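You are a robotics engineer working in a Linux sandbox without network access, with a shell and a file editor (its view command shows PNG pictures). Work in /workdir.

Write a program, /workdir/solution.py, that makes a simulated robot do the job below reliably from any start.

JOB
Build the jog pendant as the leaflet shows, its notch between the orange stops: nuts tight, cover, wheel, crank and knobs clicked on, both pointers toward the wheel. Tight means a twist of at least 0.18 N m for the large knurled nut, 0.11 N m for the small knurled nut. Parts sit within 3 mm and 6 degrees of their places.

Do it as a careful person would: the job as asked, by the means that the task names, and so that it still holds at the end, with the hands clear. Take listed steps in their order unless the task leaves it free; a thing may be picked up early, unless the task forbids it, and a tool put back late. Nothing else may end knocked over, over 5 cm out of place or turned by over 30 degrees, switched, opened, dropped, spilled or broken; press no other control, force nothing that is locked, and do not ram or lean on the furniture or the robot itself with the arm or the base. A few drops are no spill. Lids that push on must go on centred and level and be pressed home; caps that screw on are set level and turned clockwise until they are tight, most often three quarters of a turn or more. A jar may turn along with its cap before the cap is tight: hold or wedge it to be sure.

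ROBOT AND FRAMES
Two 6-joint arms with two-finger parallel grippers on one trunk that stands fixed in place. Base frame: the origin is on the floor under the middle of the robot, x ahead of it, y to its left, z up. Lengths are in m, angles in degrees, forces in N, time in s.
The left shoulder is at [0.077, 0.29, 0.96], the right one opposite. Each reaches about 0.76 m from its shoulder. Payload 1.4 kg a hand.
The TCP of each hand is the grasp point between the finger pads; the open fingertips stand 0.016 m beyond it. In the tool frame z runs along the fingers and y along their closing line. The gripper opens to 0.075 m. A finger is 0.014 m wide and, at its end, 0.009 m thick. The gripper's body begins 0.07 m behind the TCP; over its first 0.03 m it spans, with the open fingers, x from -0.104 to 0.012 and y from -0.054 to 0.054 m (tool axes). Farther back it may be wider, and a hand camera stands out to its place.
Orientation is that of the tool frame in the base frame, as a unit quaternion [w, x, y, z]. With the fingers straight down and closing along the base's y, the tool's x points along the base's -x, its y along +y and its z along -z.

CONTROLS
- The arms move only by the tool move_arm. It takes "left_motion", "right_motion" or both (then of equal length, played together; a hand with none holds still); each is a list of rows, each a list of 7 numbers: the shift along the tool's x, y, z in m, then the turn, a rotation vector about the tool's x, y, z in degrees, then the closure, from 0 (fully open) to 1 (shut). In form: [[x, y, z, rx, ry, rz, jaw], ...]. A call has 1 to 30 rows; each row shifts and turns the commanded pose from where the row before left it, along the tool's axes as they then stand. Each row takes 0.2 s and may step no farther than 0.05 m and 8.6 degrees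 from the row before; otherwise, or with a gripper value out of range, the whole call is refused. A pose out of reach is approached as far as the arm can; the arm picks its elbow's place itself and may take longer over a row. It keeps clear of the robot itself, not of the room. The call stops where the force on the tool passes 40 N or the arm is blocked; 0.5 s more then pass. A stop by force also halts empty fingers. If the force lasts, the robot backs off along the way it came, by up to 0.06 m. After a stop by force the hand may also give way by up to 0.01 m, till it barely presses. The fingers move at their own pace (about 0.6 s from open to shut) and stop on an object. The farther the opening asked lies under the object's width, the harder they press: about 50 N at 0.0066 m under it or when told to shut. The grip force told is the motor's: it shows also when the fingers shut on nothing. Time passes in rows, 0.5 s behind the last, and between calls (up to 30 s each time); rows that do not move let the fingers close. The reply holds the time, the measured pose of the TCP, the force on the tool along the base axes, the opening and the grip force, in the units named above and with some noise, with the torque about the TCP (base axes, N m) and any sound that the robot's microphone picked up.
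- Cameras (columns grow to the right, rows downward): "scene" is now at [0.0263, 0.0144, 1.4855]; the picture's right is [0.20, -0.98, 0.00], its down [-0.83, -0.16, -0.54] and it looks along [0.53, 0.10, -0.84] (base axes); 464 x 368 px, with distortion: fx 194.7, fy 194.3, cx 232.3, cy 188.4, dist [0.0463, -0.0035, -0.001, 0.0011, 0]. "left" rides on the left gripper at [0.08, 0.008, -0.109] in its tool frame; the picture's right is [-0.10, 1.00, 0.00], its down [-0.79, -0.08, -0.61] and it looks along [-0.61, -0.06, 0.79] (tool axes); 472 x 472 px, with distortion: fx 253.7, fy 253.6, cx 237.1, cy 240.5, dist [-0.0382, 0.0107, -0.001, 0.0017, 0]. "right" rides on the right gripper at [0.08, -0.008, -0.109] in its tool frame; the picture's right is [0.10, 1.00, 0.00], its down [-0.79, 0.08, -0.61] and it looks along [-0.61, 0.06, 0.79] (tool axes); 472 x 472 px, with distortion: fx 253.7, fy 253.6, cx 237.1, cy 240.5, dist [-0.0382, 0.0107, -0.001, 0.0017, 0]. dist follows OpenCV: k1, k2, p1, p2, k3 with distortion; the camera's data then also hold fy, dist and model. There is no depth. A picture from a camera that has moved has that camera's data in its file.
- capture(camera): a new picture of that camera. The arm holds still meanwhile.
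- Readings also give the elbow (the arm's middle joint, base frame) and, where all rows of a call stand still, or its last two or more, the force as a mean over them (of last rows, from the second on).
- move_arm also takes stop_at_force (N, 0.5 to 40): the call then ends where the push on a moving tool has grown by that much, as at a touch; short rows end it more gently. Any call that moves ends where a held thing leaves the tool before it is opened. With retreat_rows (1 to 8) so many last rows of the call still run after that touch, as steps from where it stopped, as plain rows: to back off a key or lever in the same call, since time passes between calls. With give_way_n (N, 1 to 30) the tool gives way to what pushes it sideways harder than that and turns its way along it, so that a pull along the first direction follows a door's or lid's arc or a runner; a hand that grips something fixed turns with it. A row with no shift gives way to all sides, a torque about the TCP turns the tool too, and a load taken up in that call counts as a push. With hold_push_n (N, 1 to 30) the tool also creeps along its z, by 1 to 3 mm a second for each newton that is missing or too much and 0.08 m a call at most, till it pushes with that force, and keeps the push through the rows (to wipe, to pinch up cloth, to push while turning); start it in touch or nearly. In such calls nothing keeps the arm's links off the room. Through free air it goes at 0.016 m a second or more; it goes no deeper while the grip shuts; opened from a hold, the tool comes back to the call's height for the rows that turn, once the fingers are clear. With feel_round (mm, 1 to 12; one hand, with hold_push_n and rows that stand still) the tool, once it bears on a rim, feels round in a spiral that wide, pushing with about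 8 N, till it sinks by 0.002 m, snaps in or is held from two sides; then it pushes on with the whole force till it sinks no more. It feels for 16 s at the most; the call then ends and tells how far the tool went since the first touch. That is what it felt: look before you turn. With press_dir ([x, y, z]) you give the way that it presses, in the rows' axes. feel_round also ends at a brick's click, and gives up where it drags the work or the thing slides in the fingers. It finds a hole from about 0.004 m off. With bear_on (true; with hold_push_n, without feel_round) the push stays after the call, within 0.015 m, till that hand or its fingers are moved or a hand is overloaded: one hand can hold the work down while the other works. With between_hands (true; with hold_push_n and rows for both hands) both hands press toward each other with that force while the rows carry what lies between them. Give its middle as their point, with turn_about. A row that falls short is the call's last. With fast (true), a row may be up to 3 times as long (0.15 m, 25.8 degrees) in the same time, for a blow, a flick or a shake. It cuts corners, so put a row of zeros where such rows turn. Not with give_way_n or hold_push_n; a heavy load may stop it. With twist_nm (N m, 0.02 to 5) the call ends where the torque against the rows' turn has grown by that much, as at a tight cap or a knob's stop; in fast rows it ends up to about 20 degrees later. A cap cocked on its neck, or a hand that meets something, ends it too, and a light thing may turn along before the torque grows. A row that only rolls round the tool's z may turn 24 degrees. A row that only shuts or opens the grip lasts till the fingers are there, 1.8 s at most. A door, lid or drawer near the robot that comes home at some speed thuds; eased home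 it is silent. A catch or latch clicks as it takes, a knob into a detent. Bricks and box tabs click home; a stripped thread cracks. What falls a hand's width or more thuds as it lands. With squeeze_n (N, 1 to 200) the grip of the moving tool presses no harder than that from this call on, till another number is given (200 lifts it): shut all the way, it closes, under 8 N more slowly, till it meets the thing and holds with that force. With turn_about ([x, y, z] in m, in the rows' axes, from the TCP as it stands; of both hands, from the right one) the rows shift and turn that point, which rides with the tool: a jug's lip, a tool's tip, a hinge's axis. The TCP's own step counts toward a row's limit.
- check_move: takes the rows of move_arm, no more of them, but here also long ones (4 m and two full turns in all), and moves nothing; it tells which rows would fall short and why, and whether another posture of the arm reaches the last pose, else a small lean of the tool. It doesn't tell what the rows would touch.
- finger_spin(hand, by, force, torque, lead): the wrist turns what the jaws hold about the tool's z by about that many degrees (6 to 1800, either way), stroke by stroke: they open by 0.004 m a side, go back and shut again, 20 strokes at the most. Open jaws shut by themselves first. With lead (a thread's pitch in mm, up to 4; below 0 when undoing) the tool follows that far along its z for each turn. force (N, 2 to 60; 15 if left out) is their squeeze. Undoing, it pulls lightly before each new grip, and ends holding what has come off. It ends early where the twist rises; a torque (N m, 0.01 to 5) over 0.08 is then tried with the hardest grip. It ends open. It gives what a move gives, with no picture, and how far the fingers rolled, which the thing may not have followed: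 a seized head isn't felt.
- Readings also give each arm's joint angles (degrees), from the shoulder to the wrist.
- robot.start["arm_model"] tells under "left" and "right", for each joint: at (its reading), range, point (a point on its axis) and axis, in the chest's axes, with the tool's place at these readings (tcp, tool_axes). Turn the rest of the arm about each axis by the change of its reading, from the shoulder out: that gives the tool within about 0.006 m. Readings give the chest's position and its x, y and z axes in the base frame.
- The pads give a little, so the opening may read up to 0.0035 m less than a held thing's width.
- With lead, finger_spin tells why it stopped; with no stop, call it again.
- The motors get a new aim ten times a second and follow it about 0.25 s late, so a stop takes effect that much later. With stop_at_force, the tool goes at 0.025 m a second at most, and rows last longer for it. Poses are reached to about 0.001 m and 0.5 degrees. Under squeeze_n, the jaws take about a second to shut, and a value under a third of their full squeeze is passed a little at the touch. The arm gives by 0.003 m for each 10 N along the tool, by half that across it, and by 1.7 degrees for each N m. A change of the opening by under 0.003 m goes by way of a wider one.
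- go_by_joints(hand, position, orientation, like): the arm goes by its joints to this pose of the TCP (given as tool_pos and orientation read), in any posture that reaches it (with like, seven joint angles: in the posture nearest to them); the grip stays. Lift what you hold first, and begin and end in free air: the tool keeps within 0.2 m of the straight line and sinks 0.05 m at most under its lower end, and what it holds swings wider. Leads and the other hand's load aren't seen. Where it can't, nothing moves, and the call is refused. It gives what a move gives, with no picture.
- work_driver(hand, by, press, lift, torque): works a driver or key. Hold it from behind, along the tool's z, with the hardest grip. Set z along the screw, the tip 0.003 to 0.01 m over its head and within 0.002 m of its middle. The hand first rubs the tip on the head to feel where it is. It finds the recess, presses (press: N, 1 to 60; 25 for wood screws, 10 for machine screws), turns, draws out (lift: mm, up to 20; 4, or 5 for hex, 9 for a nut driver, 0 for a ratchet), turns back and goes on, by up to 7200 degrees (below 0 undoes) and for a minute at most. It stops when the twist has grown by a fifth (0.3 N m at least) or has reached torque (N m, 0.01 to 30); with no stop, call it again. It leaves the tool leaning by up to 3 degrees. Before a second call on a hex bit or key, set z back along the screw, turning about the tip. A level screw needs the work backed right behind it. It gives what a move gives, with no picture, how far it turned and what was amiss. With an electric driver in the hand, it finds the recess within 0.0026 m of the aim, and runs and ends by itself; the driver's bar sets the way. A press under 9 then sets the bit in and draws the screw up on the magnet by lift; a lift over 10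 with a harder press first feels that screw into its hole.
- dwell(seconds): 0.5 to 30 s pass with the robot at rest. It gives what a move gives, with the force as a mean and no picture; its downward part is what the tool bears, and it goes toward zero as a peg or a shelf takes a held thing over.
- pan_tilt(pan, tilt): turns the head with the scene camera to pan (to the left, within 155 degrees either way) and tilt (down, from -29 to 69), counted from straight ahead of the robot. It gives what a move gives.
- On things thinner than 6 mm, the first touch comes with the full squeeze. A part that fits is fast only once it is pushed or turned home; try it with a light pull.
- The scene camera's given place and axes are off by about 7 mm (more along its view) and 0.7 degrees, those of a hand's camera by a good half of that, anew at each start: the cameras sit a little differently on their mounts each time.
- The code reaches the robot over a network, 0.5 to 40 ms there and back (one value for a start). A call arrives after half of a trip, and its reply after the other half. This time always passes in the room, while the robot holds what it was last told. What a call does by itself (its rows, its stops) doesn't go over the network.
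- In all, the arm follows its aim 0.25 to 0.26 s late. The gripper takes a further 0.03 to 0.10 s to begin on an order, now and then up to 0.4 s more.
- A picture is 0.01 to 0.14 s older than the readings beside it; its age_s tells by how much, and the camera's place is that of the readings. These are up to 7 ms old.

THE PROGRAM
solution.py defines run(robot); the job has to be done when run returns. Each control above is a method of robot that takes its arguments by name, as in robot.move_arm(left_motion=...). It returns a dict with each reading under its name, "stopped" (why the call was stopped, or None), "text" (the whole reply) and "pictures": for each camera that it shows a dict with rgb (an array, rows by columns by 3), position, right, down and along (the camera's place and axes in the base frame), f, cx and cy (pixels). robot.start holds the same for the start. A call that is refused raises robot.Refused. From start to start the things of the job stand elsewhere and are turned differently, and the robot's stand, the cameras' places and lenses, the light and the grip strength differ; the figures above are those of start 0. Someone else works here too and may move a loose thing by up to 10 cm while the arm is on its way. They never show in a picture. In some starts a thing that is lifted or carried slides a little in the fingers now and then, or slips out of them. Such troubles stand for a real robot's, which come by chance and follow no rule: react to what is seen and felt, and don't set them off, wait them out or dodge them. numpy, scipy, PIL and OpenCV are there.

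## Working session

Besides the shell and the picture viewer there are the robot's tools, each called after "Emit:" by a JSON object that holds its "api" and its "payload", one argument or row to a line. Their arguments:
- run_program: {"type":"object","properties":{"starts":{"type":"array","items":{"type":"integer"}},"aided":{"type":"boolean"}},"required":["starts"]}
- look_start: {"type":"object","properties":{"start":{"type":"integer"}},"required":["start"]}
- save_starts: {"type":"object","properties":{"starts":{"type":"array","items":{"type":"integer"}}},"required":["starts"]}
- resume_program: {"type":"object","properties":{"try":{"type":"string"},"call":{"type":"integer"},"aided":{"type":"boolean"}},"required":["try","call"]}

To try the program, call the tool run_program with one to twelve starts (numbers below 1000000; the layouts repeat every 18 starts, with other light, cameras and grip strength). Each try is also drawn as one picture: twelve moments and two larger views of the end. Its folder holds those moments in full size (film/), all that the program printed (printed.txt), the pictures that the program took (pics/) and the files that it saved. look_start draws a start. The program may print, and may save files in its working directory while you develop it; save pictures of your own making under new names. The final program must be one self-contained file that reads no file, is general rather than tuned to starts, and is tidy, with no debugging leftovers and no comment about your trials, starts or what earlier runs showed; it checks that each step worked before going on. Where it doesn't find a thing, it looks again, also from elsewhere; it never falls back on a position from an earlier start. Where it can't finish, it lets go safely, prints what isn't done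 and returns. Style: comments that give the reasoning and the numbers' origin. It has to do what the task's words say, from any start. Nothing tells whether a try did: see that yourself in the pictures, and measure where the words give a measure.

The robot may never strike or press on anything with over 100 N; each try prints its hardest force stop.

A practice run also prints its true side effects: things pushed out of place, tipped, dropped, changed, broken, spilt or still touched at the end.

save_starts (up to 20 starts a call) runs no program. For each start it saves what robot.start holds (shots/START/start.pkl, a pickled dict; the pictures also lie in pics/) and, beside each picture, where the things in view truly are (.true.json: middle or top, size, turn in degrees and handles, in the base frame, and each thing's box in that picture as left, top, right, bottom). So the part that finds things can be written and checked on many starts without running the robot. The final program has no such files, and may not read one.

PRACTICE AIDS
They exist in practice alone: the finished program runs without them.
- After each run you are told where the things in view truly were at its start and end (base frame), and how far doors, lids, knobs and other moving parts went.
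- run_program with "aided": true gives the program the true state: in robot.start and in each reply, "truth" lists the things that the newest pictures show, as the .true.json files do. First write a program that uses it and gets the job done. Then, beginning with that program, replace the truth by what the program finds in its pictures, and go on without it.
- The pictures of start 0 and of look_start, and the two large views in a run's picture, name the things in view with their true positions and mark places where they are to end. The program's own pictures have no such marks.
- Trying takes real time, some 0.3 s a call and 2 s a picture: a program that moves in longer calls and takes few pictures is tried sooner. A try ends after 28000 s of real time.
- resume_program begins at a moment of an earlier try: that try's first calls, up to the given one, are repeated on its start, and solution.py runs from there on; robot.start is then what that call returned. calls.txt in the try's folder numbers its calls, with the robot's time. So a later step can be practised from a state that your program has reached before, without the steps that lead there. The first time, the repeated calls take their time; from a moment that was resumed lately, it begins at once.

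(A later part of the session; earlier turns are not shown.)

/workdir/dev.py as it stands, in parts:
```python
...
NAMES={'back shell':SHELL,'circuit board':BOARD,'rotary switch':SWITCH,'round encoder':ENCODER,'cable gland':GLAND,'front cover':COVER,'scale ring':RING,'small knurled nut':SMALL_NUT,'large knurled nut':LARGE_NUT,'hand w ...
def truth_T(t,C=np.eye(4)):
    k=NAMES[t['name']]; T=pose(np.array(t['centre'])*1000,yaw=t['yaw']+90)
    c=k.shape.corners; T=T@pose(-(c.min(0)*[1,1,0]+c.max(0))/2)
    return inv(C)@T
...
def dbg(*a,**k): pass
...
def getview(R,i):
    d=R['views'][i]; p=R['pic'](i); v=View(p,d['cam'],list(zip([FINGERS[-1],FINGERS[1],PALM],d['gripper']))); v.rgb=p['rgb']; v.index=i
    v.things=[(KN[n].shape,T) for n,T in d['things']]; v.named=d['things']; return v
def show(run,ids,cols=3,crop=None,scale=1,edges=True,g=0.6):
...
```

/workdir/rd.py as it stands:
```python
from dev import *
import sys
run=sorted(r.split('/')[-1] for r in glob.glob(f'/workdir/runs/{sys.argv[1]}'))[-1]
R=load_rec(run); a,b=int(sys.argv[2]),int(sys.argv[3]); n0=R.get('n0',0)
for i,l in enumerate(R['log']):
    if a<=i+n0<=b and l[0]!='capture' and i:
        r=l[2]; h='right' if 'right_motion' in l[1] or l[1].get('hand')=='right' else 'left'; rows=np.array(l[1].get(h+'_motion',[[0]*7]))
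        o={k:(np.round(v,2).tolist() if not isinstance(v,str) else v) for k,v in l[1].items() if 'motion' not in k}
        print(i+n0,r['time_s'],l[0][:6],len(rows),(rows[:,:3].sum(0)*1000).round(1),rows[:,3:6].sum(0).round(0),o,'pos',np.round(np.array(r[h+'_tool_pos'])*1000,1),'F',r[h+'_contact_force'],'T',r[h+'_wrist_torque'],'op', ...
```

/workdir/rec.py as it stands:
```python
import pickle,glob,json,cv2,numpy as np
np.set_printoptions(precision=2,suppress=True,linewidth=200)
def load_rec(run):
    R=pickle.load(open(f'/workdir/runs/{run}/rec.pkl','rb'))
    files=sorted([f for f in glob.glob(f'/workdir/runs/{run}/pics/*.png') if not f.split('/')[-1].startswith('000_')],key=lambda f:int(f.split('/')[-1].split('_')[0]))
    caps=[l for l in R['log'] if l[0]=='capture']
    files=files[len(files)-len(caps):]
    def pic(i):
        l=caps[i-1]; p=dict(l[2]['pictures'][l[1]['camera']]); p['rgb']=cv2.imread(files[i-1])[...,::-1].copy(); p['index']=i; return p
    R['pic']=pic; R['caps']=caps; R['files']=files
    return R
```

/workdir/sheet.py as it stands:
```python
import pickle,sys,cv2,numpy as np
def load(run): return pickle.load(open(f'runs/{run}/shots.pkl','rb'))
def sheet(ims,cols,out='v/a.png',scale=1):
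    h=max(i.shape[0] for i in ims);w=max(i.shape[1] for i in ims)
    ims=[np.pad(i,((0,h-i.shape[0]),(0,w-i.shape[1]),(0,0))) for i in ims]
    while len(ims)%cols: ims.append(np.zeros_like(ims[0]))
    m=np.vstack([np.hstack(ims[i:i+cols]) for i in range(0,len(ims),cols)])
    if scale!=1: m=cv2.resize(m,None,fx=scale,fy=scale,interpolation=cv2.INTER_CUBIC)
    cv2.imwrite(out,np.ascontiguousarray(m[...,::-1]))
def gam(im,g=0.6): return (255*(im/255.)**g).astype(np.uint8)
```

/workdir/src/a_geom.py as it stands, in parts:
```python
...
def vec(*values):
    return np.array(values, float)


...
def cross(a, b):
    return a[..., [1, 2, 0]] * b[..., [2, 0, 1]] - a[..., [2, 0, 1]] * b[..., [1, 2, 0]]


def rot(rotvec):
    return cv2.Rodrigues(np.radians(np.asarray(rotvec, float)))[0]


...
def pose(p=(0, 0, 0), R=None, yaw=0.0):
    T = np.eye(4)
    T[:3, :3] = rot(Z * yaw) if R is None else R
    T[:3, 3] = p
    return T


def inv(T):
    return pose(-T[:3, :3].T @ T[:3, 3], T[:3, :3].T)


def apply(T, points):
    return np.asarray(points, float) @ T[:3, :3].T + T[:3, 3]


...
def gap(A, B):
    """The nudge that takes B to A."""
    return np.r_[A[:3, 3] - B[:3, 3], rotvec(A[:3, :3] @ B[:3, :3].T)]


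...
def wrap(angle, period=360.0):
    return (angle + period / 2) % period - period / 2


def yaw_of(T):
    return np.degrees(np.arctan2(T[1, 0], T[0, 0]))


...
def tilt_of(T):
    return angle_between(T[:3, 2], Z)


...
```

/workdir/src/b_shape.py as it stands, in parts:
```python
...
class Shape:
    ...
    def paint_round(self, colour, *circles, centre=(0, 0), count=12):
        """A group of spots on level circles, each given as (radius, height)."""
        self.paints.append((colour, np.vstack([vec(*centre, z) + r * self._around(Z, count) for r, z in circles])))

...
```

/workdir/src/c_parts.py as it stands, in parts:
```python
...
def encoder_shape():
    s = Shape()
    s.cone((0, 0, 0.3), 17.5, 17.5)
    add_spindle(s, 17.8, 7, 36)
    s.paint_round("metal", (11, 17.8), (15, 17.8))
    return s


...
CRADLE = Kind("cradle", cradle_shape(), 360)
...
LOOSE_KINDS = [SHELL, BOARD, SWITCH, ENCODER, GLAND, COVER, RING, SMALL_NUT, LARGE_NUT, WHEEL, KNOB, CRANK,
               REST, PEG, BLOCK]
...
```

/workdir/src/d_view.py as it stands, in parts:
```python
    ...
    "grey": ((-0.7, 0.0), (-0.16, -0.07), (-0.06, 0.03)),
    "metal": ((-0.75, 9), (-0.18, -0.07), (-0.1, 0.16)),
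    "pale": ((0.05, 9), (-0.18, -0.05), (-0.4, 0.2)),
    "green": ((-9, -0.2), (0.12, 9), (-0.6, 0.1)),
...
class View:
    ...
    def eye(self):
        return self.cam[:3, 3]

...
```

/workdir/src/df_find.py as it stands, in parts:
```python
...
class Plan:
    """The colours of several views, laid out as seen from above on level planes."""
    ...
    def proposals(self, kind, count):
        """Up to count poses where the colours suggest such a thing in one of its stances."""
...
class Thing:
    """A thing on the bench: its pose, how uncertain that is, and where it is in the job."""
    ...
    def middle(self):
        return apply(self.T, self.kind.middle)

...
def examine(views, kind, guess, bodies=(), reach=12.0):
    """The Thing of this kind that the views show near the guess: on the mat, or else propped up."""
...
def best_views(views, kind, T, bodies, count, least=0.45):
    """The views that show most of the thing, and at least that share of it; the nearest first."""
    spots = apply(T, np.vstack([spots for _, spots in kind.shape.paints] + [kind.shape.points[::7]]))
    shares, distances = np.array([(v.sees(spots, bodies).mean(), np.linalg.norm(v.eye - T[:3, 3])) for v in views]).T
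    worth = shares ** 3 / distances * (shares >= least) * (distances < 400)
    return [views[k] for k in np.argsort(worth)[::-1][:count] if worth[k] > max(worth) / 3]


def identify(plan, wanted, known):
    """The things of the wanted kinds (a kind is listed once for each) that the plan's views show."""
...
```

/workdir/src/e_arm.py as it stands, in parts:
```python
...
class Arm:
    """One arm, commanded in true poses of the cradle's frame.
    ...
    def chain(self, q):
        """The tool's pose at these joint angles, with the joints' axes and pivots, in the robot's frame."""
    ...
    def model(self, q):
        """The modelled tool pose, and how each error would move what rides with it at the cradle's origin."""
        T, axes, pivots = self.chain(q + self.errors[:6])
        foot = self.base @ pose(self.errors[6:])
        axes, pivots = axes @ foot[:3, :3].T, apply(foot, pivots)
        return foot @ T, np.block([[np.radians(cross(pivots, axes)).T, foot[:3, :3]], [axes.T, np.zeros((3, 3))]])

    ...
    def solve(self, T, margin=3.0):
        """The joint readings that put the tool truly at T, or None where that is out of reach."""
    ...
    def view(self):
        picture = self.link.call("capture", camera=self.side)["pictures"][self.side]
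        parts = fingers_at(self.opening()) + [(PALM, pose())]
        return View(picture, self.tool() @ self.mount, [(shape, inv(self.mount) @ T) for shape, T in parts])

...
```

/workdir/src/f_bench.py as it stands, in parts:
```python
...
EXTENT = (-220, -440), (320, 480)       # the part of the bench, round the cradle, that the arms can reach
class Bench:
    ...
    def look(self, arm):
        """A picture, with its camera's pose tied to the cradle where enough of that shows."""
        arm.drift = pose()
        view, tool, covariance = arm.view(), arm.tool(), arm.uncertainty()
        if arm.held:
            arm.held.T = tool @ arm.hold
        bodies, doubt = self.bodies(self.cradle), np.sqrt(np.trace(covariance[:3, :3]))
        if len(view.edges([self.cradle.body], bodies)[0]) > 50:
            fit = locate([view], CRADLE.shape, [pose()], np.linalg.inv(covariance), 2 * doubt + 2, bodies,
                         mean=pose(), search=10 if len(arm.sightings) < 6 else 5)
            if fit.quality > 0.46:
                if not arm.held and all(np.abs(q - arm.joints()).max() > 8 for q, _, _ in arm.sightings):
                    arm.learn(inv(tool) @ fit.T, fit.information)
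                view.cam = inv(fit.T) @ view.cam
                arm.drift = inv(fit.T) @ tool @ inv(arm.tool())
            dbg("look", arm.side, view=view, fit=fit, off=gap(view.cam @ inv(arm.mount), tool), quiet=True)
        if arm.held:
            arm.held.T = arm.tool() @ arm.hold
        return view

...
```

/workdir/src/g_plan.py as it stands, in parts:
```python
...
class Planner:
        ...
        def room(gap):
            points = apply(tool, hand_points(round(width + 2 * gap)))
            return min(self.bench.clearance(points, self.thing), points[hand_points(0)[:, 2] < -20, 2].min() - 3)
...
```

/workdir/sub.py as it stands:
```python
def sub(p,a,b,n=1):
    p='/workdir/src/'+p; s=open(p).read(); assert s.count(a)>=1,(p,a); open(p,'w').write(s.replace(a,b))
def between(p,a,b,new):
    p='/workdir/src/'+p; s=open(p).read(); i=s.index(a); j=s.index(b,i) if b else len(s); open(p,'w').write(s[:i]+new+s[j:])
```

```bash
cd /workdir
python3 - <<'EOF'
from sub import *
sub('d_view.py','"metal": ((-0.75, 9), (-0.18, -0.07), (-0.1, 0.16)),','"metal": ((-0.75, 9), (-0.18, -0.07), (-0.1, 0.16)),\n    "mirror": ((-2.2, 9), (-0.18, -0.07), (-0.1, 0.18)),')
sub('c_parts.py','s.paint_round("metal", (11, 17.8), (15, 17.8))','s.paint_round("mirror", (11, 17.8), (15, 17.8))')
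EOF
cat > t_find.py <<'EOF'
from dev import *
import time,sys
def truths(R):
    TR={}
    for l in R['log'][:75]:
        for t in l[2].get('truth',[]):
            if t['name'] in NAMES and 'yaw' in t: TR[(t['name'],tuple(np.round(t['centre'],2)))]=t
    return list(TR.values())
for run in sys.argv[1:]:
    R=load_rec(run); TR=truths(R); C=pose([*[t for t in TR if 'cradle' in t['name']][0]['centre'][:2],.74]); C[:3,3]*=1000
    st=R['check']['survey']; n=sum(l[0]=='capture' for l in R['log'][:st['n']+1]); vs=[getview(R,i) for i in range(1,n+1) if i in R['views']]
    t0=time.time(); plan=Plan(vs,*EXTENT); room=st['bench']['room']; plan.region=(plan.grid@room[:,:2].T+room[:,2]).max(axis=-1)<25
    cr=Thing(CRADLE,pose()); F=identify(plan,[k for k in LOOSE_KINDS for _ in range(k.count)],[cr]); used=[]; out=[]
    for t in TR:
        k=NAMES[t['name']]
        if k is CRADLE: continue
        T=truth_T(t,C); c=[f for f in F if f.kind is k and np.linalg.norm(f.middle-(vec(*t['centre'])*1000-C[:3,3]))<16]
        if not c:
            P=plan.proposals(k,k.count+3); bv=best_views(vs,k,T,[cr.body],2)
            out.append(f'MISS {k.name}{T[:2,3].round()} prop {[int(np.linalg.norm((p-T)[:2,3])) for p in P]} views {[v.index for v in bv]} q {examine(bv,k,T,[cr.body]).quality if bv else 0:.2f}'); continue
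        f=c[0]; used.append(f); dy=wrap(yaw_of(f.T)-yaw_of(T),k.turn) if k.turn else 0
        if f.quality<.45 or abs(dy)>8 or abs(tilt_of(f.T)-t['tilt'])>4: out.append(f"{k.name[-5:]} {f.quality:.2f} yaw{dy:.0f} t{tilt_of(f.T):.0f}/{t['tilt']} z{f.middle[2]:.0f}/{t['centre'][2]*1000-740:.0f}")
    print(run,len(vs),round(time.time()-t0,1),'; '.join(out),'  FALSE',[(f.kind.name,f.middle.round(),round(f.quality,2)) for f in F if f not in used])
EOF
python3 - <<'EOF'
from sub import *
sub('f_bench.py','''            dbg("look", arm.side, view=view, fit=fit, off=gap(view.cam @ inv(arm.mount), tool), quiet=True)
''','''            dbg("look", arm.side, fit=fit, off=gap(view.cam @ inv(arm.mount), tool), quiet=True)
        dbg("look ", view=view, quiet=True)
''')
EOF
python3 t_find.py 013_start7; grep "look\|mount" runs/013_start7/log.txt | sed -n 14,30p
```

```text
013_start7 22 24.9 witch 0.44 yaw2 t0/0 z21/20;  ring 0.54 yaw0 t1/7 z3/14; MISS large nut[  27. -195.] prop [438, 5, 19, 428] views [29, 31] q 0.11; MISS hand wheel[  88. -192.] prop [0] views [30, 31] q 0.32; MISS crank[ 205. -215.] prop [26, 15, 23, 15] views [27, 30] q 0.54; MISS small nut[  48. -286.] prop [53, 609, 160, 280, 183] views [31, 29] q 0.37; MISS board rest[ 25. 236.] prop [239, 241, 211, 256] views [13, 23] q 0.20   FALSE []
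  38   39s mount right [72.6 -4.9 -100.4] 0.65
  40   40s mount right [72.7 -4.8 -100.3] 0.67
  42   41s mount right [72.7 -4.7 -100.3] 0.70
  45   42s look right off=[0.2 -0.2 -0.2 0.0 0.1 0.0] q=0.53 n=802 #21
  47   44s look right off=[-2.0 -0.3 -0.8 -0.2 0.6 0.2] q=0.57 n=799 #22
  49   46s look right off=[-13.2 -11.1 -15.9 -1.3 0.5 -0.3] q=0.64 n=801 #23
  53   50s look right off=[-4.1 -3.8 -5.6 -1.1 1.2 0.5] q=0.58 n=749 #24
  55   53s look right off=[-0.0 0.0 0.0 -0.0 0.0 0.0] q=0.13 n=640 #25
  57   56s look right off=[6.9 4.7 4.7 1.0 -0.1 0.0] q=0.60 n=552 #26
  59   58s look right off=[-7.8 -3.4 -8.1 -1.5 1.7 -0.3] q=0.63 n=430 #27
  61   60s look right off=[2.5 3.9 4.6 0.8 -0.8 -0.1] q=0.59 n=788 #28
  63   62s look right off=[0.2 3.9 -0.0 0.5 -0.5 -0.0] q=0.55 n=499 #29
  65   64s look right off=[-0.3 6.0 2.1 0.1 -0.1 0.1] q=0.59 n=367 #30
  67   66s look right off=[-1.1 -1.7 -0.5 -0.3 0.2 -0.2] q=0.53 n=45 #31
  69   68s look right off=[-0.6 3.4 1.5 0.1 -0.1 0.4] q=0.60 n=285 #32
  72   98s look left off=[0.3 0.6 0.3 -0.4 -0.3 -0.0] q=0.66 n=722 #33
  74  100s look left off=[-0.6 -1.2 -0.4 -0.5 -0.3 -0.1] q=0.65 n=704 #34
```

```bash
cd /workdir && cat > t_model.py <<'EOF'
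from dev import *
from scipy.optimize import least_squares
import sys
sets=[]
for run in sys.argv[1:]:
    R=load_rec(run)
    for d in list(R['check'].values())[-1]['arms']:
        a=Arm.__new__(Arm); a.__dict__.update(d); sets.append((run,a,list(a.sightings)))
def feats(a,q):
    T,ax,pv=a.chain(q); com=[(pv[2]+pv[1])/2,(pv[3]+pv[2])/2,pv[4],apply(T,Z*-110)]; m=[1.2,.9,.6,1.]
    first=[0,0,1,2,3,3]
    return np.array([sum(m[k]*cross(com[k]-pv[j],-Z)@ax[j] for k in range(first[j],4)) for j in range(6)])/100
def fit(k,n,sd,f,verbose=False):
    run,a,S=sets[k]; F=[feats(a,q) for q,_,_ in S]
    def res(x,raw=False):
        a.errors=x[:9].copy(); r=[]
        for (q,s,c),g in zip(S,F):
            dq,M=f(x[9:],q,g); T,J=a.model(q+dq); T=T@M; miss=gap(pose(),T@s)
            if raw: r.append(gap(inv(s),T)); continue
            r.append(np.linalg.solve(np.linalg.cholesky(c+J*a.PLAY**2@J.T),miss))
        return np.array(r) if raw else np.r_[np.ravel(r),x/np.r_[a.ERROR_SPREAD,sd]]
    o=least_squares(res,np.zeros(9+n),loss='soft_l1',f_scale=2,x_scale=np.r_[a.ERROR_SPREAD,sd]); r=res(o.x,True)
    if verbose:
        print(run,a.side,o.x.round(1))
        for (q,_,c),e in zip(S,r): print(q.round(0),e.round(1))
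    return round(2*o.cost/len(S),1)
I=np.eye(4)
M={'base':(0,[],lambda x,q,g:(0,I)),'grav':(6,[.3,.5,1,3,3,3],lambda x,q,g:(x*g,I)),'scale':(6,[5]*6,lambda x,q,g:(x*(q-(0,45,90,45,90,0))/100,I)),'tool':(6,[8,8,8,2,2,2],lambda x,q,g:(0,pose(x[:3],rot(x[3:]))))}
for name,m in M.items(): print(name,[fit(k,*m) for k in range(len(sets))])
fit(1,*M['base'],True); fit(1,*M['tool'],True)
EOF
python3 t_model.py 013_start7 013_start1 013_start5 012_start0
```

```text
base [np.float64(1.7), np.float64(14.8), np.float64(3.3), np.float64(1.0), np.float64(2.6), np.float64(1.7), np.float64(1.4), np.float64(1.6)]
grav [np.float64(1.4), np.float64(7.5), np.float64(2.9), np.float64(0.9), np.float64(2.6), np.float64(1.4), np.float64(1.1), np.float64(1.2)]
scale [np.float64(1.6), np.float64(9.3), np.float64(3.1), np.float64(0.9), np.float64(2.5), np.float64(1.3), np.float64(1.0), np.float64(1.3)]
tool [np.float64(1.5), np.float64(14.2), np.float64(3.0), np.float64(0.9), np.float64(2.5), np.float64(1.4), np.float64(1.3), np.float64(1.2)]
013_start7 right [ -0.4   4.4  -5.8   6.9   1.7   2.5  -5.3 -37.    6.9]
[45. 42. 53. 75. 90. -1.] [ 4.   1.2  3.7  0.1 -0.1 -0. ]
[51. 47. 54. 63. 89. -1.] [ 5.   0.6  3.9 -0.   0.2  0.1]
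[ 48.  70.  16.  78.  81. -47.] [-2.1 -3.9 -7.8 -1.1  0.5 -0.2]
[48. 68. 18. 76. 87. -7.] [-2.1 -3.8 -6.6 -0.8  0.9  0.3]
[45. 51. 57. 48. 88. -3.] [ 4.2 -0.5  1.6  1.1 -0.1 -0. ]
[ 32.  58.  38.  60.  83. -19.] [-5.1 -2.7 -9.  -1.1  1.6 -0.3]
[ 46.  49.  51.  72.  88. -17.] [ 2.2  1.1  2.4  0.7 -0.9 -0.3]
[ 32.  30.  88.  60.  88. -16.] [-2.7  0.6 -2.4  0.6 -0.8 -0.2]
[ 20.  38.  73.  45.  83. -19.] [-2.2  5.2  1.5  0.3 -0.6 -0. ]
[  8.  44.  62.  60.  85. -19.] [-0.2  1.3 -0.4 -0.1 -0.2 -0.3]
[ 14.  20. 102.  53.  88. -16.] [-3.8  3.8 -1.8  0.2 -0.5  0.3]
013_start7 right [ -0.3   4.2  -4.6   6.3   2.8   2.5  -0.9 -38.3  10.6  -0.5   6.7   0.7  -1.   -0.7   0.1]
[45. 42. 53. 75. 90. -1.] [ 2.9  0.5  3.9 -0.   0.2  0. ]
[51. 47. 54. 63. 89. -1.] [ 4.3  0.5  4.1 -0.2  0.6  0.2]
[ 48.  70.  16.  78.  81. -47.] [-1.6 -0.6 -7.8 -0.7  0.1 -0.2]
[48. 68. 18. 76. 87. -7.] [-3.3 -4.7 -6.7 -0.9  1.1  0.4]
[45. 51. 57. 48. 88. -3.] [ 3.8 -0.7  2.   1.   0.2  0.1]
[ 32.  58.  38.  60.  83. -19.] [-5.1 -3.1 -8.6 -1.1  1.6 -0.2]
[ 46.  49.  51.  72.  88. -17.] [ 2.6  2.1  2.3  0.7 -0.8 -0.2]
[ 32.  30.  88.  60.  88. -16.] [-1.4  1.2 -2.6  0.6 -0.8 -0.1]
[ 20.  38.  73.  45.  83. -19.] [-1.4  4.4  2.1  0.3 -0.6  0.1]
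[  8.  44.  62.  60.  85. -19.] [-0.4 -0.6 -0.3 -0.1 -0.2 -0.2]
[ 14.  20. 102.  53.  88. -16.] [-2.6  2.7 -1.8  0.2 -0.4  0.4]
```

```bash
cd /workdir && wc -l src/*.py && cat build.sh && ls
```

```text
   91 src/a_geom.py
  121 src/b_shape.py
  227 src/c_parts.py
  217 src/d_view.py
  262 src/df_find.py
  246 src/e_arm.py
  223 src/f_bench.py
   99 src/g_plan.py
  264 src/h_job.py
   65 src/z_dev.py
 1815 total
#!/bin/bash
cd /workdir; (cat src/[a-y]*_*.py src/z_dev.py; cat "$@") > solution.py; python3 -m py_compile solution.py
__pycache__
build.sh
colours.pkl
cradle_fit.pkl
dev.py
layouts.py
leaf.py
lg
lib0.py
m_board.py
m_board2.py
m_cradle.py
m_cradle2.py
m_cradle3.py
m_cradle4.py
m_finger.py
m_right.py
m_shell.py
m_shell2.py
m_small.py
meas.py
mounts.pkl
mounts2.pkl
parts_data.py
pics
rd.py
rec.py
runs
sheet.py
shots
show.py
solution.py
src
start0
sub.py
t.py
t_collect.py
t_dither.py
t_find.py
t_job.py
t_model.py
t_survey.py
v
vis0.py
```

```bash
cd /workdir && cat src/a_geom.py src/b_shape.py src/c_parts.py
```

```text
import functools
import itertools

import cv2
import numpy as np
from scipy.spatial import ConvexHull, cKDTree
from scipy.spatial.transform import Rotation

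cv2.setNumThreads(1)

# ---------------------------------------------------------------------------
# Poses. Lengths are in mm and angles in degrees; a pose is a 4 x 4 matrix.
# ---------------------------------------------------------------------------

X, Y, Z = np.eye(3)


def vec(*values):
    return np.array(values, float)


def unit(v):
    return v / np.linalg.norm(v, axis=-1, keepdims=True)


def cross(a, b):
    return a[..., [1, 2, 0]] * b[..., [2, 0, 1]] - a[..., [2, 0, 1]] * b[..., [1, 2, 0]]


def rot(rotvec):
    return cv2.Rodrigues(np.radians(np.asarray(rotvec, float)))[0]


def rotvec(R):
    if np.trace(R) < -0.9:      # near half a turn, where the short formula loses the axis
        return Rotation.from_matrix(R).as_rotvec(degrees=True)
    axis = vec(R[2, 1] - R[1, 2], R[0, 2] - R[2, 0], R[1, 0] - R[0, 1])
    sine = np.linalg.norm(axis) + 1e-15
    return axis / sine * np.degrees(np.arctan2(sine, np.trace(R) - 1))


def pose(p=(0, 0, 0), R=None, yaw=0.0):
    T = np.eye(4)
    T[:3, :3] = rot(Z * yaw) if R is None else R
    T[:3, 3] = p
    return T


def inv(T):
    return pose(-T[:3, :3].T @ T[:3, 3], T[:3, :3].T)


def apply(T, points):
    return np.asarray(points, float) @ T[:3, :3].T + T[:3, 3]


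def nudged(T, d):
    """T shifted by d[:3] and turned about its own origin by d[3:]."""
    return pose(T[:3, 3] + d[:3], rot(d[3:]) @ T[:3, :3])


def gap(A, B):
    """The nudge that takes B to A."""
    return np.r_[A[:3, 3] - B[:3, 3], rotvec(A[:3, :3] @ B[:3, :3].T)]


def shifted(T, d):
    return pose(T[:3, 3] + d, T[:3, :3])


def wrap(angle, period=360.0):
    return (angle + period / 2) % period - period / 2


def yaw_of(T):
    return np.degrees(np.arctan2(T[1, 0], T[0, 0]))


def angle_between(a, b):
    return np.degrees(np.arctan2(np.linalg.norm(cross(a, b)), np.dot(a, b)))


def tilt_of(T):
    return angle_between(T[:3, 2], Z)


def swing(a, b):
    """The shortest rotation that takes direction a to b."""
    axis = cross(a, b)
    return rot(axis / (np.linalg.norm(axis) + 1e-12) * angle_between(a, b))


# ---------------------------------------------------------------------------
# Shapes: the edges a camera can see of a thing, and the solids that hide them.
# ---------------------------------------------------------------------------

class Shape:
    STEP = 2.0   # spacing of the points along an edge, 3 to 4 px at the fingertips

    def __init__(self):
        self.points, self.tangents = np.zeros((0, 3)), np.zeros((0, 3))
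        self.rounds = []                 # cones, whose outline depends on the view
        self.planes, self.firsts = np.zeros((0, 4)), []
        self.hulls, self.corners = [], np.zeros((0, 3))
        self.paints = []

    def _add(self, points, tangents):
        self.points = np.vstack([self.points, points])
        self.tangents = np.vstack([self.tangents, tangents])

    def line(self, a, b):
        a, b = vec(*a), vec(*b)
        n = max(1, int(np.linalg.norm(b - a) / self.STEP - 0.37))
        along = np.linspace(0, 1, n + 2)[1:-1, None]
        self._add(a + along * (b - a), np.tile(unit(b - a), (n, 1)))

    def loop(self, corners):
        for a, b in zip(corners, list(corners[1:]) + [corners[0]]):
            self.line(a, b)

    def rect(self, x0, x1, y0, y1, z):
        self.loop([(x0, y0, z), (x1, y0, z), (x1, y1, z), (x0, y1, z)])

    @staticmethod
    def _around(axis, n):
        u = unit(cross(axis, Y))
        angles = np.linspace(0, 2 * np.pi, n, endpoint=False)[:, None]
        return np.cos(angles) * u + np.sin(angles) * cross(axis, u)

    def circle(self, centre, radius, axis=Z):
        out = self._around(axis, max(12, int(2 * np.pi * radius / self.STEP)))
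        self._add(centre + radius * out, cross(axis, out))

    def solid(self, corners):
        """A convex body that hides what lies behind it."""
        corners = np.asarray(corners, float)
        planes = ConvexHull(corners).equations
        planes = planes[np.unique(planes.round(5), axis=0, return_index=True)[1]]
        self.firsts.append(len(self.planes))
        self.planes = np.vstack([self.planes, planes])
        self.hulls.append(corners)
        self.corners = np.vstack([self.corners, corners])
        self.low, self.high = self.corners.min(axis=0), self.corners.max(axis=0)

    def prism(self, near, far):
        self.solid(list(near) + list(far))
        self.loop(near)
        self.loop(far)
        for a, b in zip(near, far):
            self.line(a, b)

    def box(self, x0, x1, y0, y1, z0, z1, edges=True):
        low, high = ([(x0, y0, z), (x1, y0, z), (x1, y1, z), (x0, y1, z)] for z in (z0, z1))
        if edges:
            self.prism(low, high)
        else:
            self.solid(low + high)

    def cone(self, start, length, r0, r1=None, axis=Z, rims=(True, True)):
        start, r1 = vec(*start), r0 if r1 is None else r1
        ends = ((start, r0), (start + length * axis, r1))
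        self.solid(np.vstack([c + r * self._around(axis, 16) for c, r in ends]))
        self.rounds.append((start, length, r0, r1, axis))
        for (centre, radius), wanted in zip(ends, rims):
            if wanted:
                self.circle(centre, radius, axis)

    def paint(self, colour, xs, ys, zs):
        """A group of spots on the surface (all combinations) that should show this colour."""
        self.paints.append((colour, np.array(list(itertools.product(xs, ys, zs)), float)))

    def paint_round(self, colour, *circles, centre=(0, 0), count=12):
        """A group of spots on level circles, each given as (radius, height)."""
        self.paints.append((colour, np.vstack([vec(*centre, z) + r * self._around(Z, count) for r, z in circles])))

    def edges_from(self, eye):
        """Edge points and their directions, with the cones' outlines as seen from eye."""
        points, tangents = [self.points], [self.tangents]
        for start, length, r0, r1, axis in self.rounds:
            height = (eye - start) @ axis
            out = eye - start - height * axis
            cos = (r0 + (r1 - r0) * height / length) / (np.linalg.norm(out) + 1e-9)
            if abs(cos) < 0.95:
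                n = max(2, int(length / self.STEP * 1.4))
                along = np.linspace(0, 1, n + 2)[1:-1, None]
                out = unit(out)
                beside = np.sqrt(1 - cos ** 2) * cross(axis, out)
                for e in (cos * out + beside, cos * out - beside):
                    a, b = start + r0 * e, start + length * axis + r1 * e
                    points.append(a + along * (b - a))
                    tangents.append(np.tile(unit(b - a), (n, 1)))
        return np.vstack(points), np.vstack(tangents)

    def hides(self, points, eye, grow=-0.08):
        """Which points are hidden from eye (all in this shape's frame) by its solids."""
        if not self.firsts or not len(points):
            return np.zeros(len(points), bool)
        if (np.minimum(points.min(axis=0), eye) > self.high + 1).any() or \
                (np.maximum(points.max(axis=0), eye) < self.low - 1).any():
            return np.zeros(len(points), bool)
        at_point = points @ self.planes[:, :3].T + self.planes[:, 3] - grow
        slope = self.planes[:, :3] @ eye + self.planes[:, 3] - grow - at_point
        crossing = -at_point / np.where(np.abs(slope) < 1e-9, 1e-9, slope)
        enter = np.maximum.reduceat(np.where(slope <= -1e-9, crossing, 0), self.firsts, axis=1)
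        leave = np.minimum.reduceat(np.where(slope > -1e-9, crossing, 1), self.firsts, axis=1)
        return (np.maximum(enter, 0) < np.minimum(leave, 1)).any(axis=1)


    def distance(self, points):
        """Roughly how far the points (in this shape's frame) lie outside its solids; negative inside."""
        heights = points @ self.planes[:, :3].T + self.planes[:, 3]
        return np.maximum.reduceat(heights, self.firsts, axis=1).min(axis=1)

# ---------------------------------------------------------------------------
# The things on the bench. Each has its origin under its middle and x toward the pendant's wheel end.
# The sizes were measured from close-up pictures, to about 0.2 mm; edges are drawn where their bevels
# make them appear.
# ---------------------------------------------------------------------------

SWITCH_XS, ENCODER_X = (-44.0, -10.0), 46.0     # the three axes, from the shell's middle
BOARD_X, BOARD_TOP = 6.25, 1.6


def cradle_shape():
    def section(inner):
        return [(inner, 13.8), (inner + 7.85, 13.8), (inner + 7.85, 23), (inner + 1.7, 23), (inner, 19.8)]
    s = Shape()
    s.box(-94.8, 94.8, -49.95, 49.95, 3, 13.8)
    for sx, sy in itertools.product((-1, 1), repeat=2):
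        s.prism(*[[(sx * x, sy * y, z) for x, z in section(78.7)] for y in (14.1, 28)])
        s.prism(*[[(sx * x, sy * y, z) for y, z in section(29.65)] for x in (50, 74)])
    s.paint("orange", (-69, -62, -55), (-34, 34), [22])
    s.paint("orange", [-83], (-23, -19, 19, 23), [22])
    s.paint("metal", range(-88, 89, 22), (-44, -10, 10, 44), [14])
    return s


def shell_shape():
    s = Shape()
    s.box(-78, 78, -28.85, 28.85, 0.45, 3, edges=False)
    s.rect(-78, 78, -28.85, 28.85, 0.45)
    s.box(75.4, 78, -28.85, 28.85, 0.45, 17.55, edges=False)
    s.box(-78, -75.4, -28.85, 28.85, 0.45, 7.55, edges=False)
    for side in (-1, 1):
        s.box(-78, 78, side * 26.2, side * 28.85, 0.45, 17.55, edges=False)
        s.box(-78, -75.4, side * 6.6, side * 28.85, 0.45, 17.55, edges=False)
        for x in (-78, 78):
            s.line((x, side * 28.85, 0.45), (x, side * 28.85, 17.55))
    for x, y in ((78, 28.85), (75.4, 26.2)):
        half = [(x, y, 17.55), (-x, y, 17.55), (-x, 6.6, 17.55), (-x, 6.6, 7.55)]
        s.loop(half + [(a, -b, c) for a, b, c in half[::-1]])
    for x in (-54, -30, 3, 66):
        for edge in (x - 2.75, x + 2.75):
            s.line((edge, -26.2, 7), (edge, 26.2, 7))
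    for x, y in ((3, 19), (-30, -19)):
        s.cone((x, y, 7), 4.4, 2.17, rims=(True, False))
        s.cone((x, y, 11.4), 3, 2.17, 1, rims=(False, True))
    s.paint("black", range(-66, 67, 22), (-12, 0, 12), [7])
    s.paint("black", range(-75, 76, 15), (-26, 26), [15])
    return s


def board_shape():
    s, top, rim = Shape(), BOARD_TOP, BOARD_TOP + 5
    s.box(-66, 66, -24.7, 24.7, 0, top, edges=False)
    s.rect(-66, 66, -24.7, 24.7, top - 0.2)
    s.box(2.45, 13.3, -11.9, 11.9, top, 17)
    for x in vec(*SWITCH_XS) - BOARD_X:
        for half, z in ((12.7, rim), (12.7, top), (10.5, rim - 1.2), (10.5, top)):
            s.rect(x - half, x + half, -half, half, z)
        for side in (-1, 1):
            s.box(x - 12.7, x + 12.7, side * 10.6, side * 12.7, top, rim - 1, edges=False)
            s.box(x + side * 10.6, x + side * 12.7, -12.7, 12.7, top, rim - 1, edges=False)
    x = ENCODER_X - BOARD_X
    for radius, z in ((21.25, rim - 0.5), (21.25, top), (18.1, rim - 1.2), (18.1, top)):
        s.circle(vec(x, 0, z), radius)
    for angle in range(0, 360, 45):
        s.solid([rot(Z * a) @ (r, 0, z) + x * X
                 for a in (angle, angle + 45) for r in (19.6, 21.7) for z in (top, rim - 1)])
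    for x, y in ((3, 19), (-30, -19)):
        s.circle(vec(x - BOARD_X, y, top), 2.6)
    s.paint("green", (-62, -41, -28, -8, 8, 18, 61), (-21.5, 21.5), [top])
    s.paint("green", (32, 40, 48), (-8, 8), [top])
    s.paint("pale", (5.5, 10.5), (-8, 0, 8), [17])
    return s


def add_spindle(s, bottom, radius, shoulder):
    """A threaded bushing with a chamfered shoulder, and the 6 mm shaft that stands 10 mm out of it."""
    s.cone((0, 0, bottom), shoulder - 1.5 - bottom, radius, rims=(True, False))
    s.cone((0, 0, shoulder - 1.5), 1.5, radius, radius - 0.9, rims=(False, True))
    s.cone((0, 0, shoulder), 9.2, 2.9, rims=(False, False))
    s.cone((0, 0, shoulder + 9.2), 0.8, 2.9, 1.7, rims=(False, True))


def switch_shape():
    s = Shape()
    s.box(-9.9, 9.9, -9.9, 9.9, 0.3, 17.5)
    add_spindle(s, 17.5, 4.85, 30)
    s.paint("navy", (-7.5, 7.5), (-7.5, 7.5), [17.5])
    s.paint_round("navy", (9.9, 5), (9.9, 12), count=4)
    return s


def encoder_shape():
    s = Shape()
    s.cone((0, 0, 0.3), 17.5, 17.5)
    add_spindle(s, 17.8, 7, 36)
    s.paint_round("mirror", (11, 17.8), (15, 17.8))
    return s


def gland_shape():
    s = Shape()
    s.box(-5.9, 5.9, -9.4, 9.4, 0.3, 12.8)
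    s.box(5.9, 10.5, -5.8, 5.8, 2, 11.9)
    s.box(10.5, 13.7, -9.4, 9.4, 0.3, 12.3)
    s.cone((-5.9, 0, 6.6), 16.2, 5.7, 4.15, axis=-X)
    s.paint("slate", (-3.5, 3.5, 11.5), (-6.5, 0, 6.5), [12.8])
    s.paint("slate", (-10, -14, -18), [0], [11.8])
    return s


def cover_shape():
    s = Shape()
    s.box(-77.9, 77.9, -28.9, 28.9, 0.3, 12.7)
    for x, radius in zip((*SWITCH_XS, ENCODER_X), (5.3, 5.3, 7.3)):
        s.circle(vec(x, 0, 12.7), radius)
    s.paint("black", (-72, -58, -27, 8, 26, 58, 72), (-23, -10, 10, 23), [12.7])
    return s


def washer_shape(radius, hole, height, colour):
    s = Shape()
    s.cone((0, 0, 0.3), height - 0.6, radius)
    s.circle(vec(0, 0, height - 0.3), hole)
    s.paint_round(colour, *[(hole + share * (radius - hole), height) for share in (0.35, 0.65)])
    return s


def wheel_shape():
    s = Shape()
    s.cone((0, 0, 0.3), 11.7, 22.8, rims=(True, False))
    s.cone((0, 0, 12), 1.7, 22.8, 21.4)
    for radius in (4.8, 2.6):
        s.circle(vec(0, -15, 13.7), radius)
    s.paint("black", (-16, -9, 9, 16), (-8, 0, 8), [13.7])
    s.paint_round("brass", (3.7, 13.7), centre=(0, -15), count=8)
    return s


def knob_shape():
    s = Shape()
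    s.cone((0, 0, 0.3), 14.2, 9.9)
    s.cone((0, 0, 14.5), 1, 9.9, 8.3, rims=(False, True))
    arrow = [(-2, 2.2, 15.5), (8, 0, 15.5), (-2, -2.2, 15.5)]
    for _ in range(3):      # drawn thrice: it alone tells where the knob points
        s.loop(arrow)
    s.paint("blue", (-3.5, 0, 3.5), (-5.5, 5.5), [15.5])
    s.paint("blue", [-5.5], (-2, 2), [15.5])
    s.paint("pale", (-0.5, 1, 2.5), [0], [15.5])
    return s


def crank_shape():
    s = Shape()
    s.cone((0, 0, 0), 8, 2.2, rims=(False, False))
    s.cone((0, 0, 8), 17, 5.25, 6.25, rims=(True, False))
    s.cone((0, 0, 25), 1.8, 6.25, 3.5)
    s.paint_round("red", (5.5, 12), (5.9, 20), (2.5, 26.9), count=8)
    return s


def rest_shape():
    s = Shape()
    s.box(-60, 60, -33, 33, 0, 3)
    for x in (-47.7, 47.7):
        s.box(x - 3.8, x + 3.8, -33, 33, 3, 15.6)
    s.paint("grey", range(-30, 31, 15), (-27, -9, 9, 27), [3])
    s.paint("grey", (-47.7, 47.7), (-27, -9, 9, 27), [15.6])
    return s


def peg_shape():
    s = Shape()
    for bottom, top, radius in ((0, 3.5, 20), (3.5, 11.5, 12.8), (11.5, 16.3, 6.25)):
        s.cone((0, 0, bottom), top - bottom, radius)
    s.paint_round("grey", (17, 3.5), (10, 11.5), (3, 16.3), count=8)
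    return s


def block_shape():
    s = Shape()
    s.box(-19.9, 19.9, -19.9, 19.9, 0.3, 13.8)
    s.circle(vec(0, 0, 13.8), 3)
    s.paint("grey", (-16, -6, 6, 16), (-16, -6, 6, 16), [13.8])
    return s


class Kind:
    """A kind of thing.

    turn: the smallest turn about z after which it looks the same (0 if round).
    grips: each the place of the fingertips, the width between them, and the yaws of the tool that suit.
    """

    def __init__(self, name, shape, turn, grips=(), count=1):
        self.name, self.shape, self.turn, self.grips, self.count = name, shape, turn, grips, count
        self.height = shape.corners[:, 2].max()
        self.radius = np.linalg.norm(shape.corners[:, :2], axis=1).max()
        self.middle = Z * self.height / 2
        self.envelope = ConvexHull(shape.corners).equations
        self.skin = np.vstack([shape.points[::2], shape.corners[ConvexHull(shape.corners).vertices]])
        self.stances, self.may_lean = [pose()], False


ACROSS, ALONG, ALL_ROUND = (0, 180), (90, 270), range(0, 360, 15)
CRADLE = Kind("cradle", cradle_shape(), 360)
SHELL = Kind("back shell", shell_shape(), 360, [((x, 0, 5), 57.7, ACROSS) for x in (0, -22, 22)])
BOARD = Kind("circuit board", board_shape(), 360, [((7.9, 0, 6), 23.8, ACROSS), ((7.9, 0, 9), 10.8, ALONG)])
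SWITCH = Kind("rotary switch", switch_shape(), 90, [((0, 0, 8), 19.8, ACROSS + ALONG)], count=2)
ENCODER = Kind("encoder", encoder_shape(), 0, [((0, 0, 8), 35, ALL_ROUND)])
GLAND = Kind("cable gland", gland_shape(), 360, [((0, 0, 5.5), 18.8, ACROSS)])
COVER = Kind("front cover", cover_shape(), 360, [((x, 0, 2), 57.8, ACROSS) for x in (0, -22, 22)])
RING = Kind("scale ring", washer_shape(27.4, 7.55, 6, "metal"), 0, [((0, 0, 0.3), 54.8, ALL_ROUND)])
SMALL_NUT = Kind("small nut", washer_shape(11.15, 5.3, 8, "metal"), 0, [((0, 0, 0.3), 22.3, ALL_ROUND)], count=2)
LARGE_NUT = Kind("large nut", washer_shape(12.55, 7.55, 8, "brass"), 0, [((0, 0, 0.3), 25.1, ALL_ROUND)])
WHEEL = Kind("hand wheel", wheel_shape(), 360, [((0, 0, 0.3), 45.6, ALL_ROUND)])
KNOB = Kind("knob", knob_shape(), 360, [((0, 0, 3), 19.8, ALL_ROUND)], count=2)
CRANK = Kind("crank", crank_shape(), 0, [((0, 0, 13), 12, ALL_ROUND)])
REST = Kind("board rest", rest_shape(), 180)
PEG = Kind("ring peg", peg_shape(), 0)
BLOCK = Kind("crank block", block_shape(), 90)
LOOSE_KINDS = [SHELL, BOARD, SWITCH, ENCODER, GLAND, COVER, RING, SMALL_NUT, LARGE_NUT, WHEEL, KNOB, CRANK,
               REST, PEG, BLOCK]
BOARD.may_lean = RING.may_lean = LARGE_NUT.may_lean = True
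BOARD.stances.append(pose(Z * 12))
RING.stances.append(pose(Z * 12))
CRANK.stances.append(pose((-13, 0, 4.8), rot(Y * 86.5)))
```

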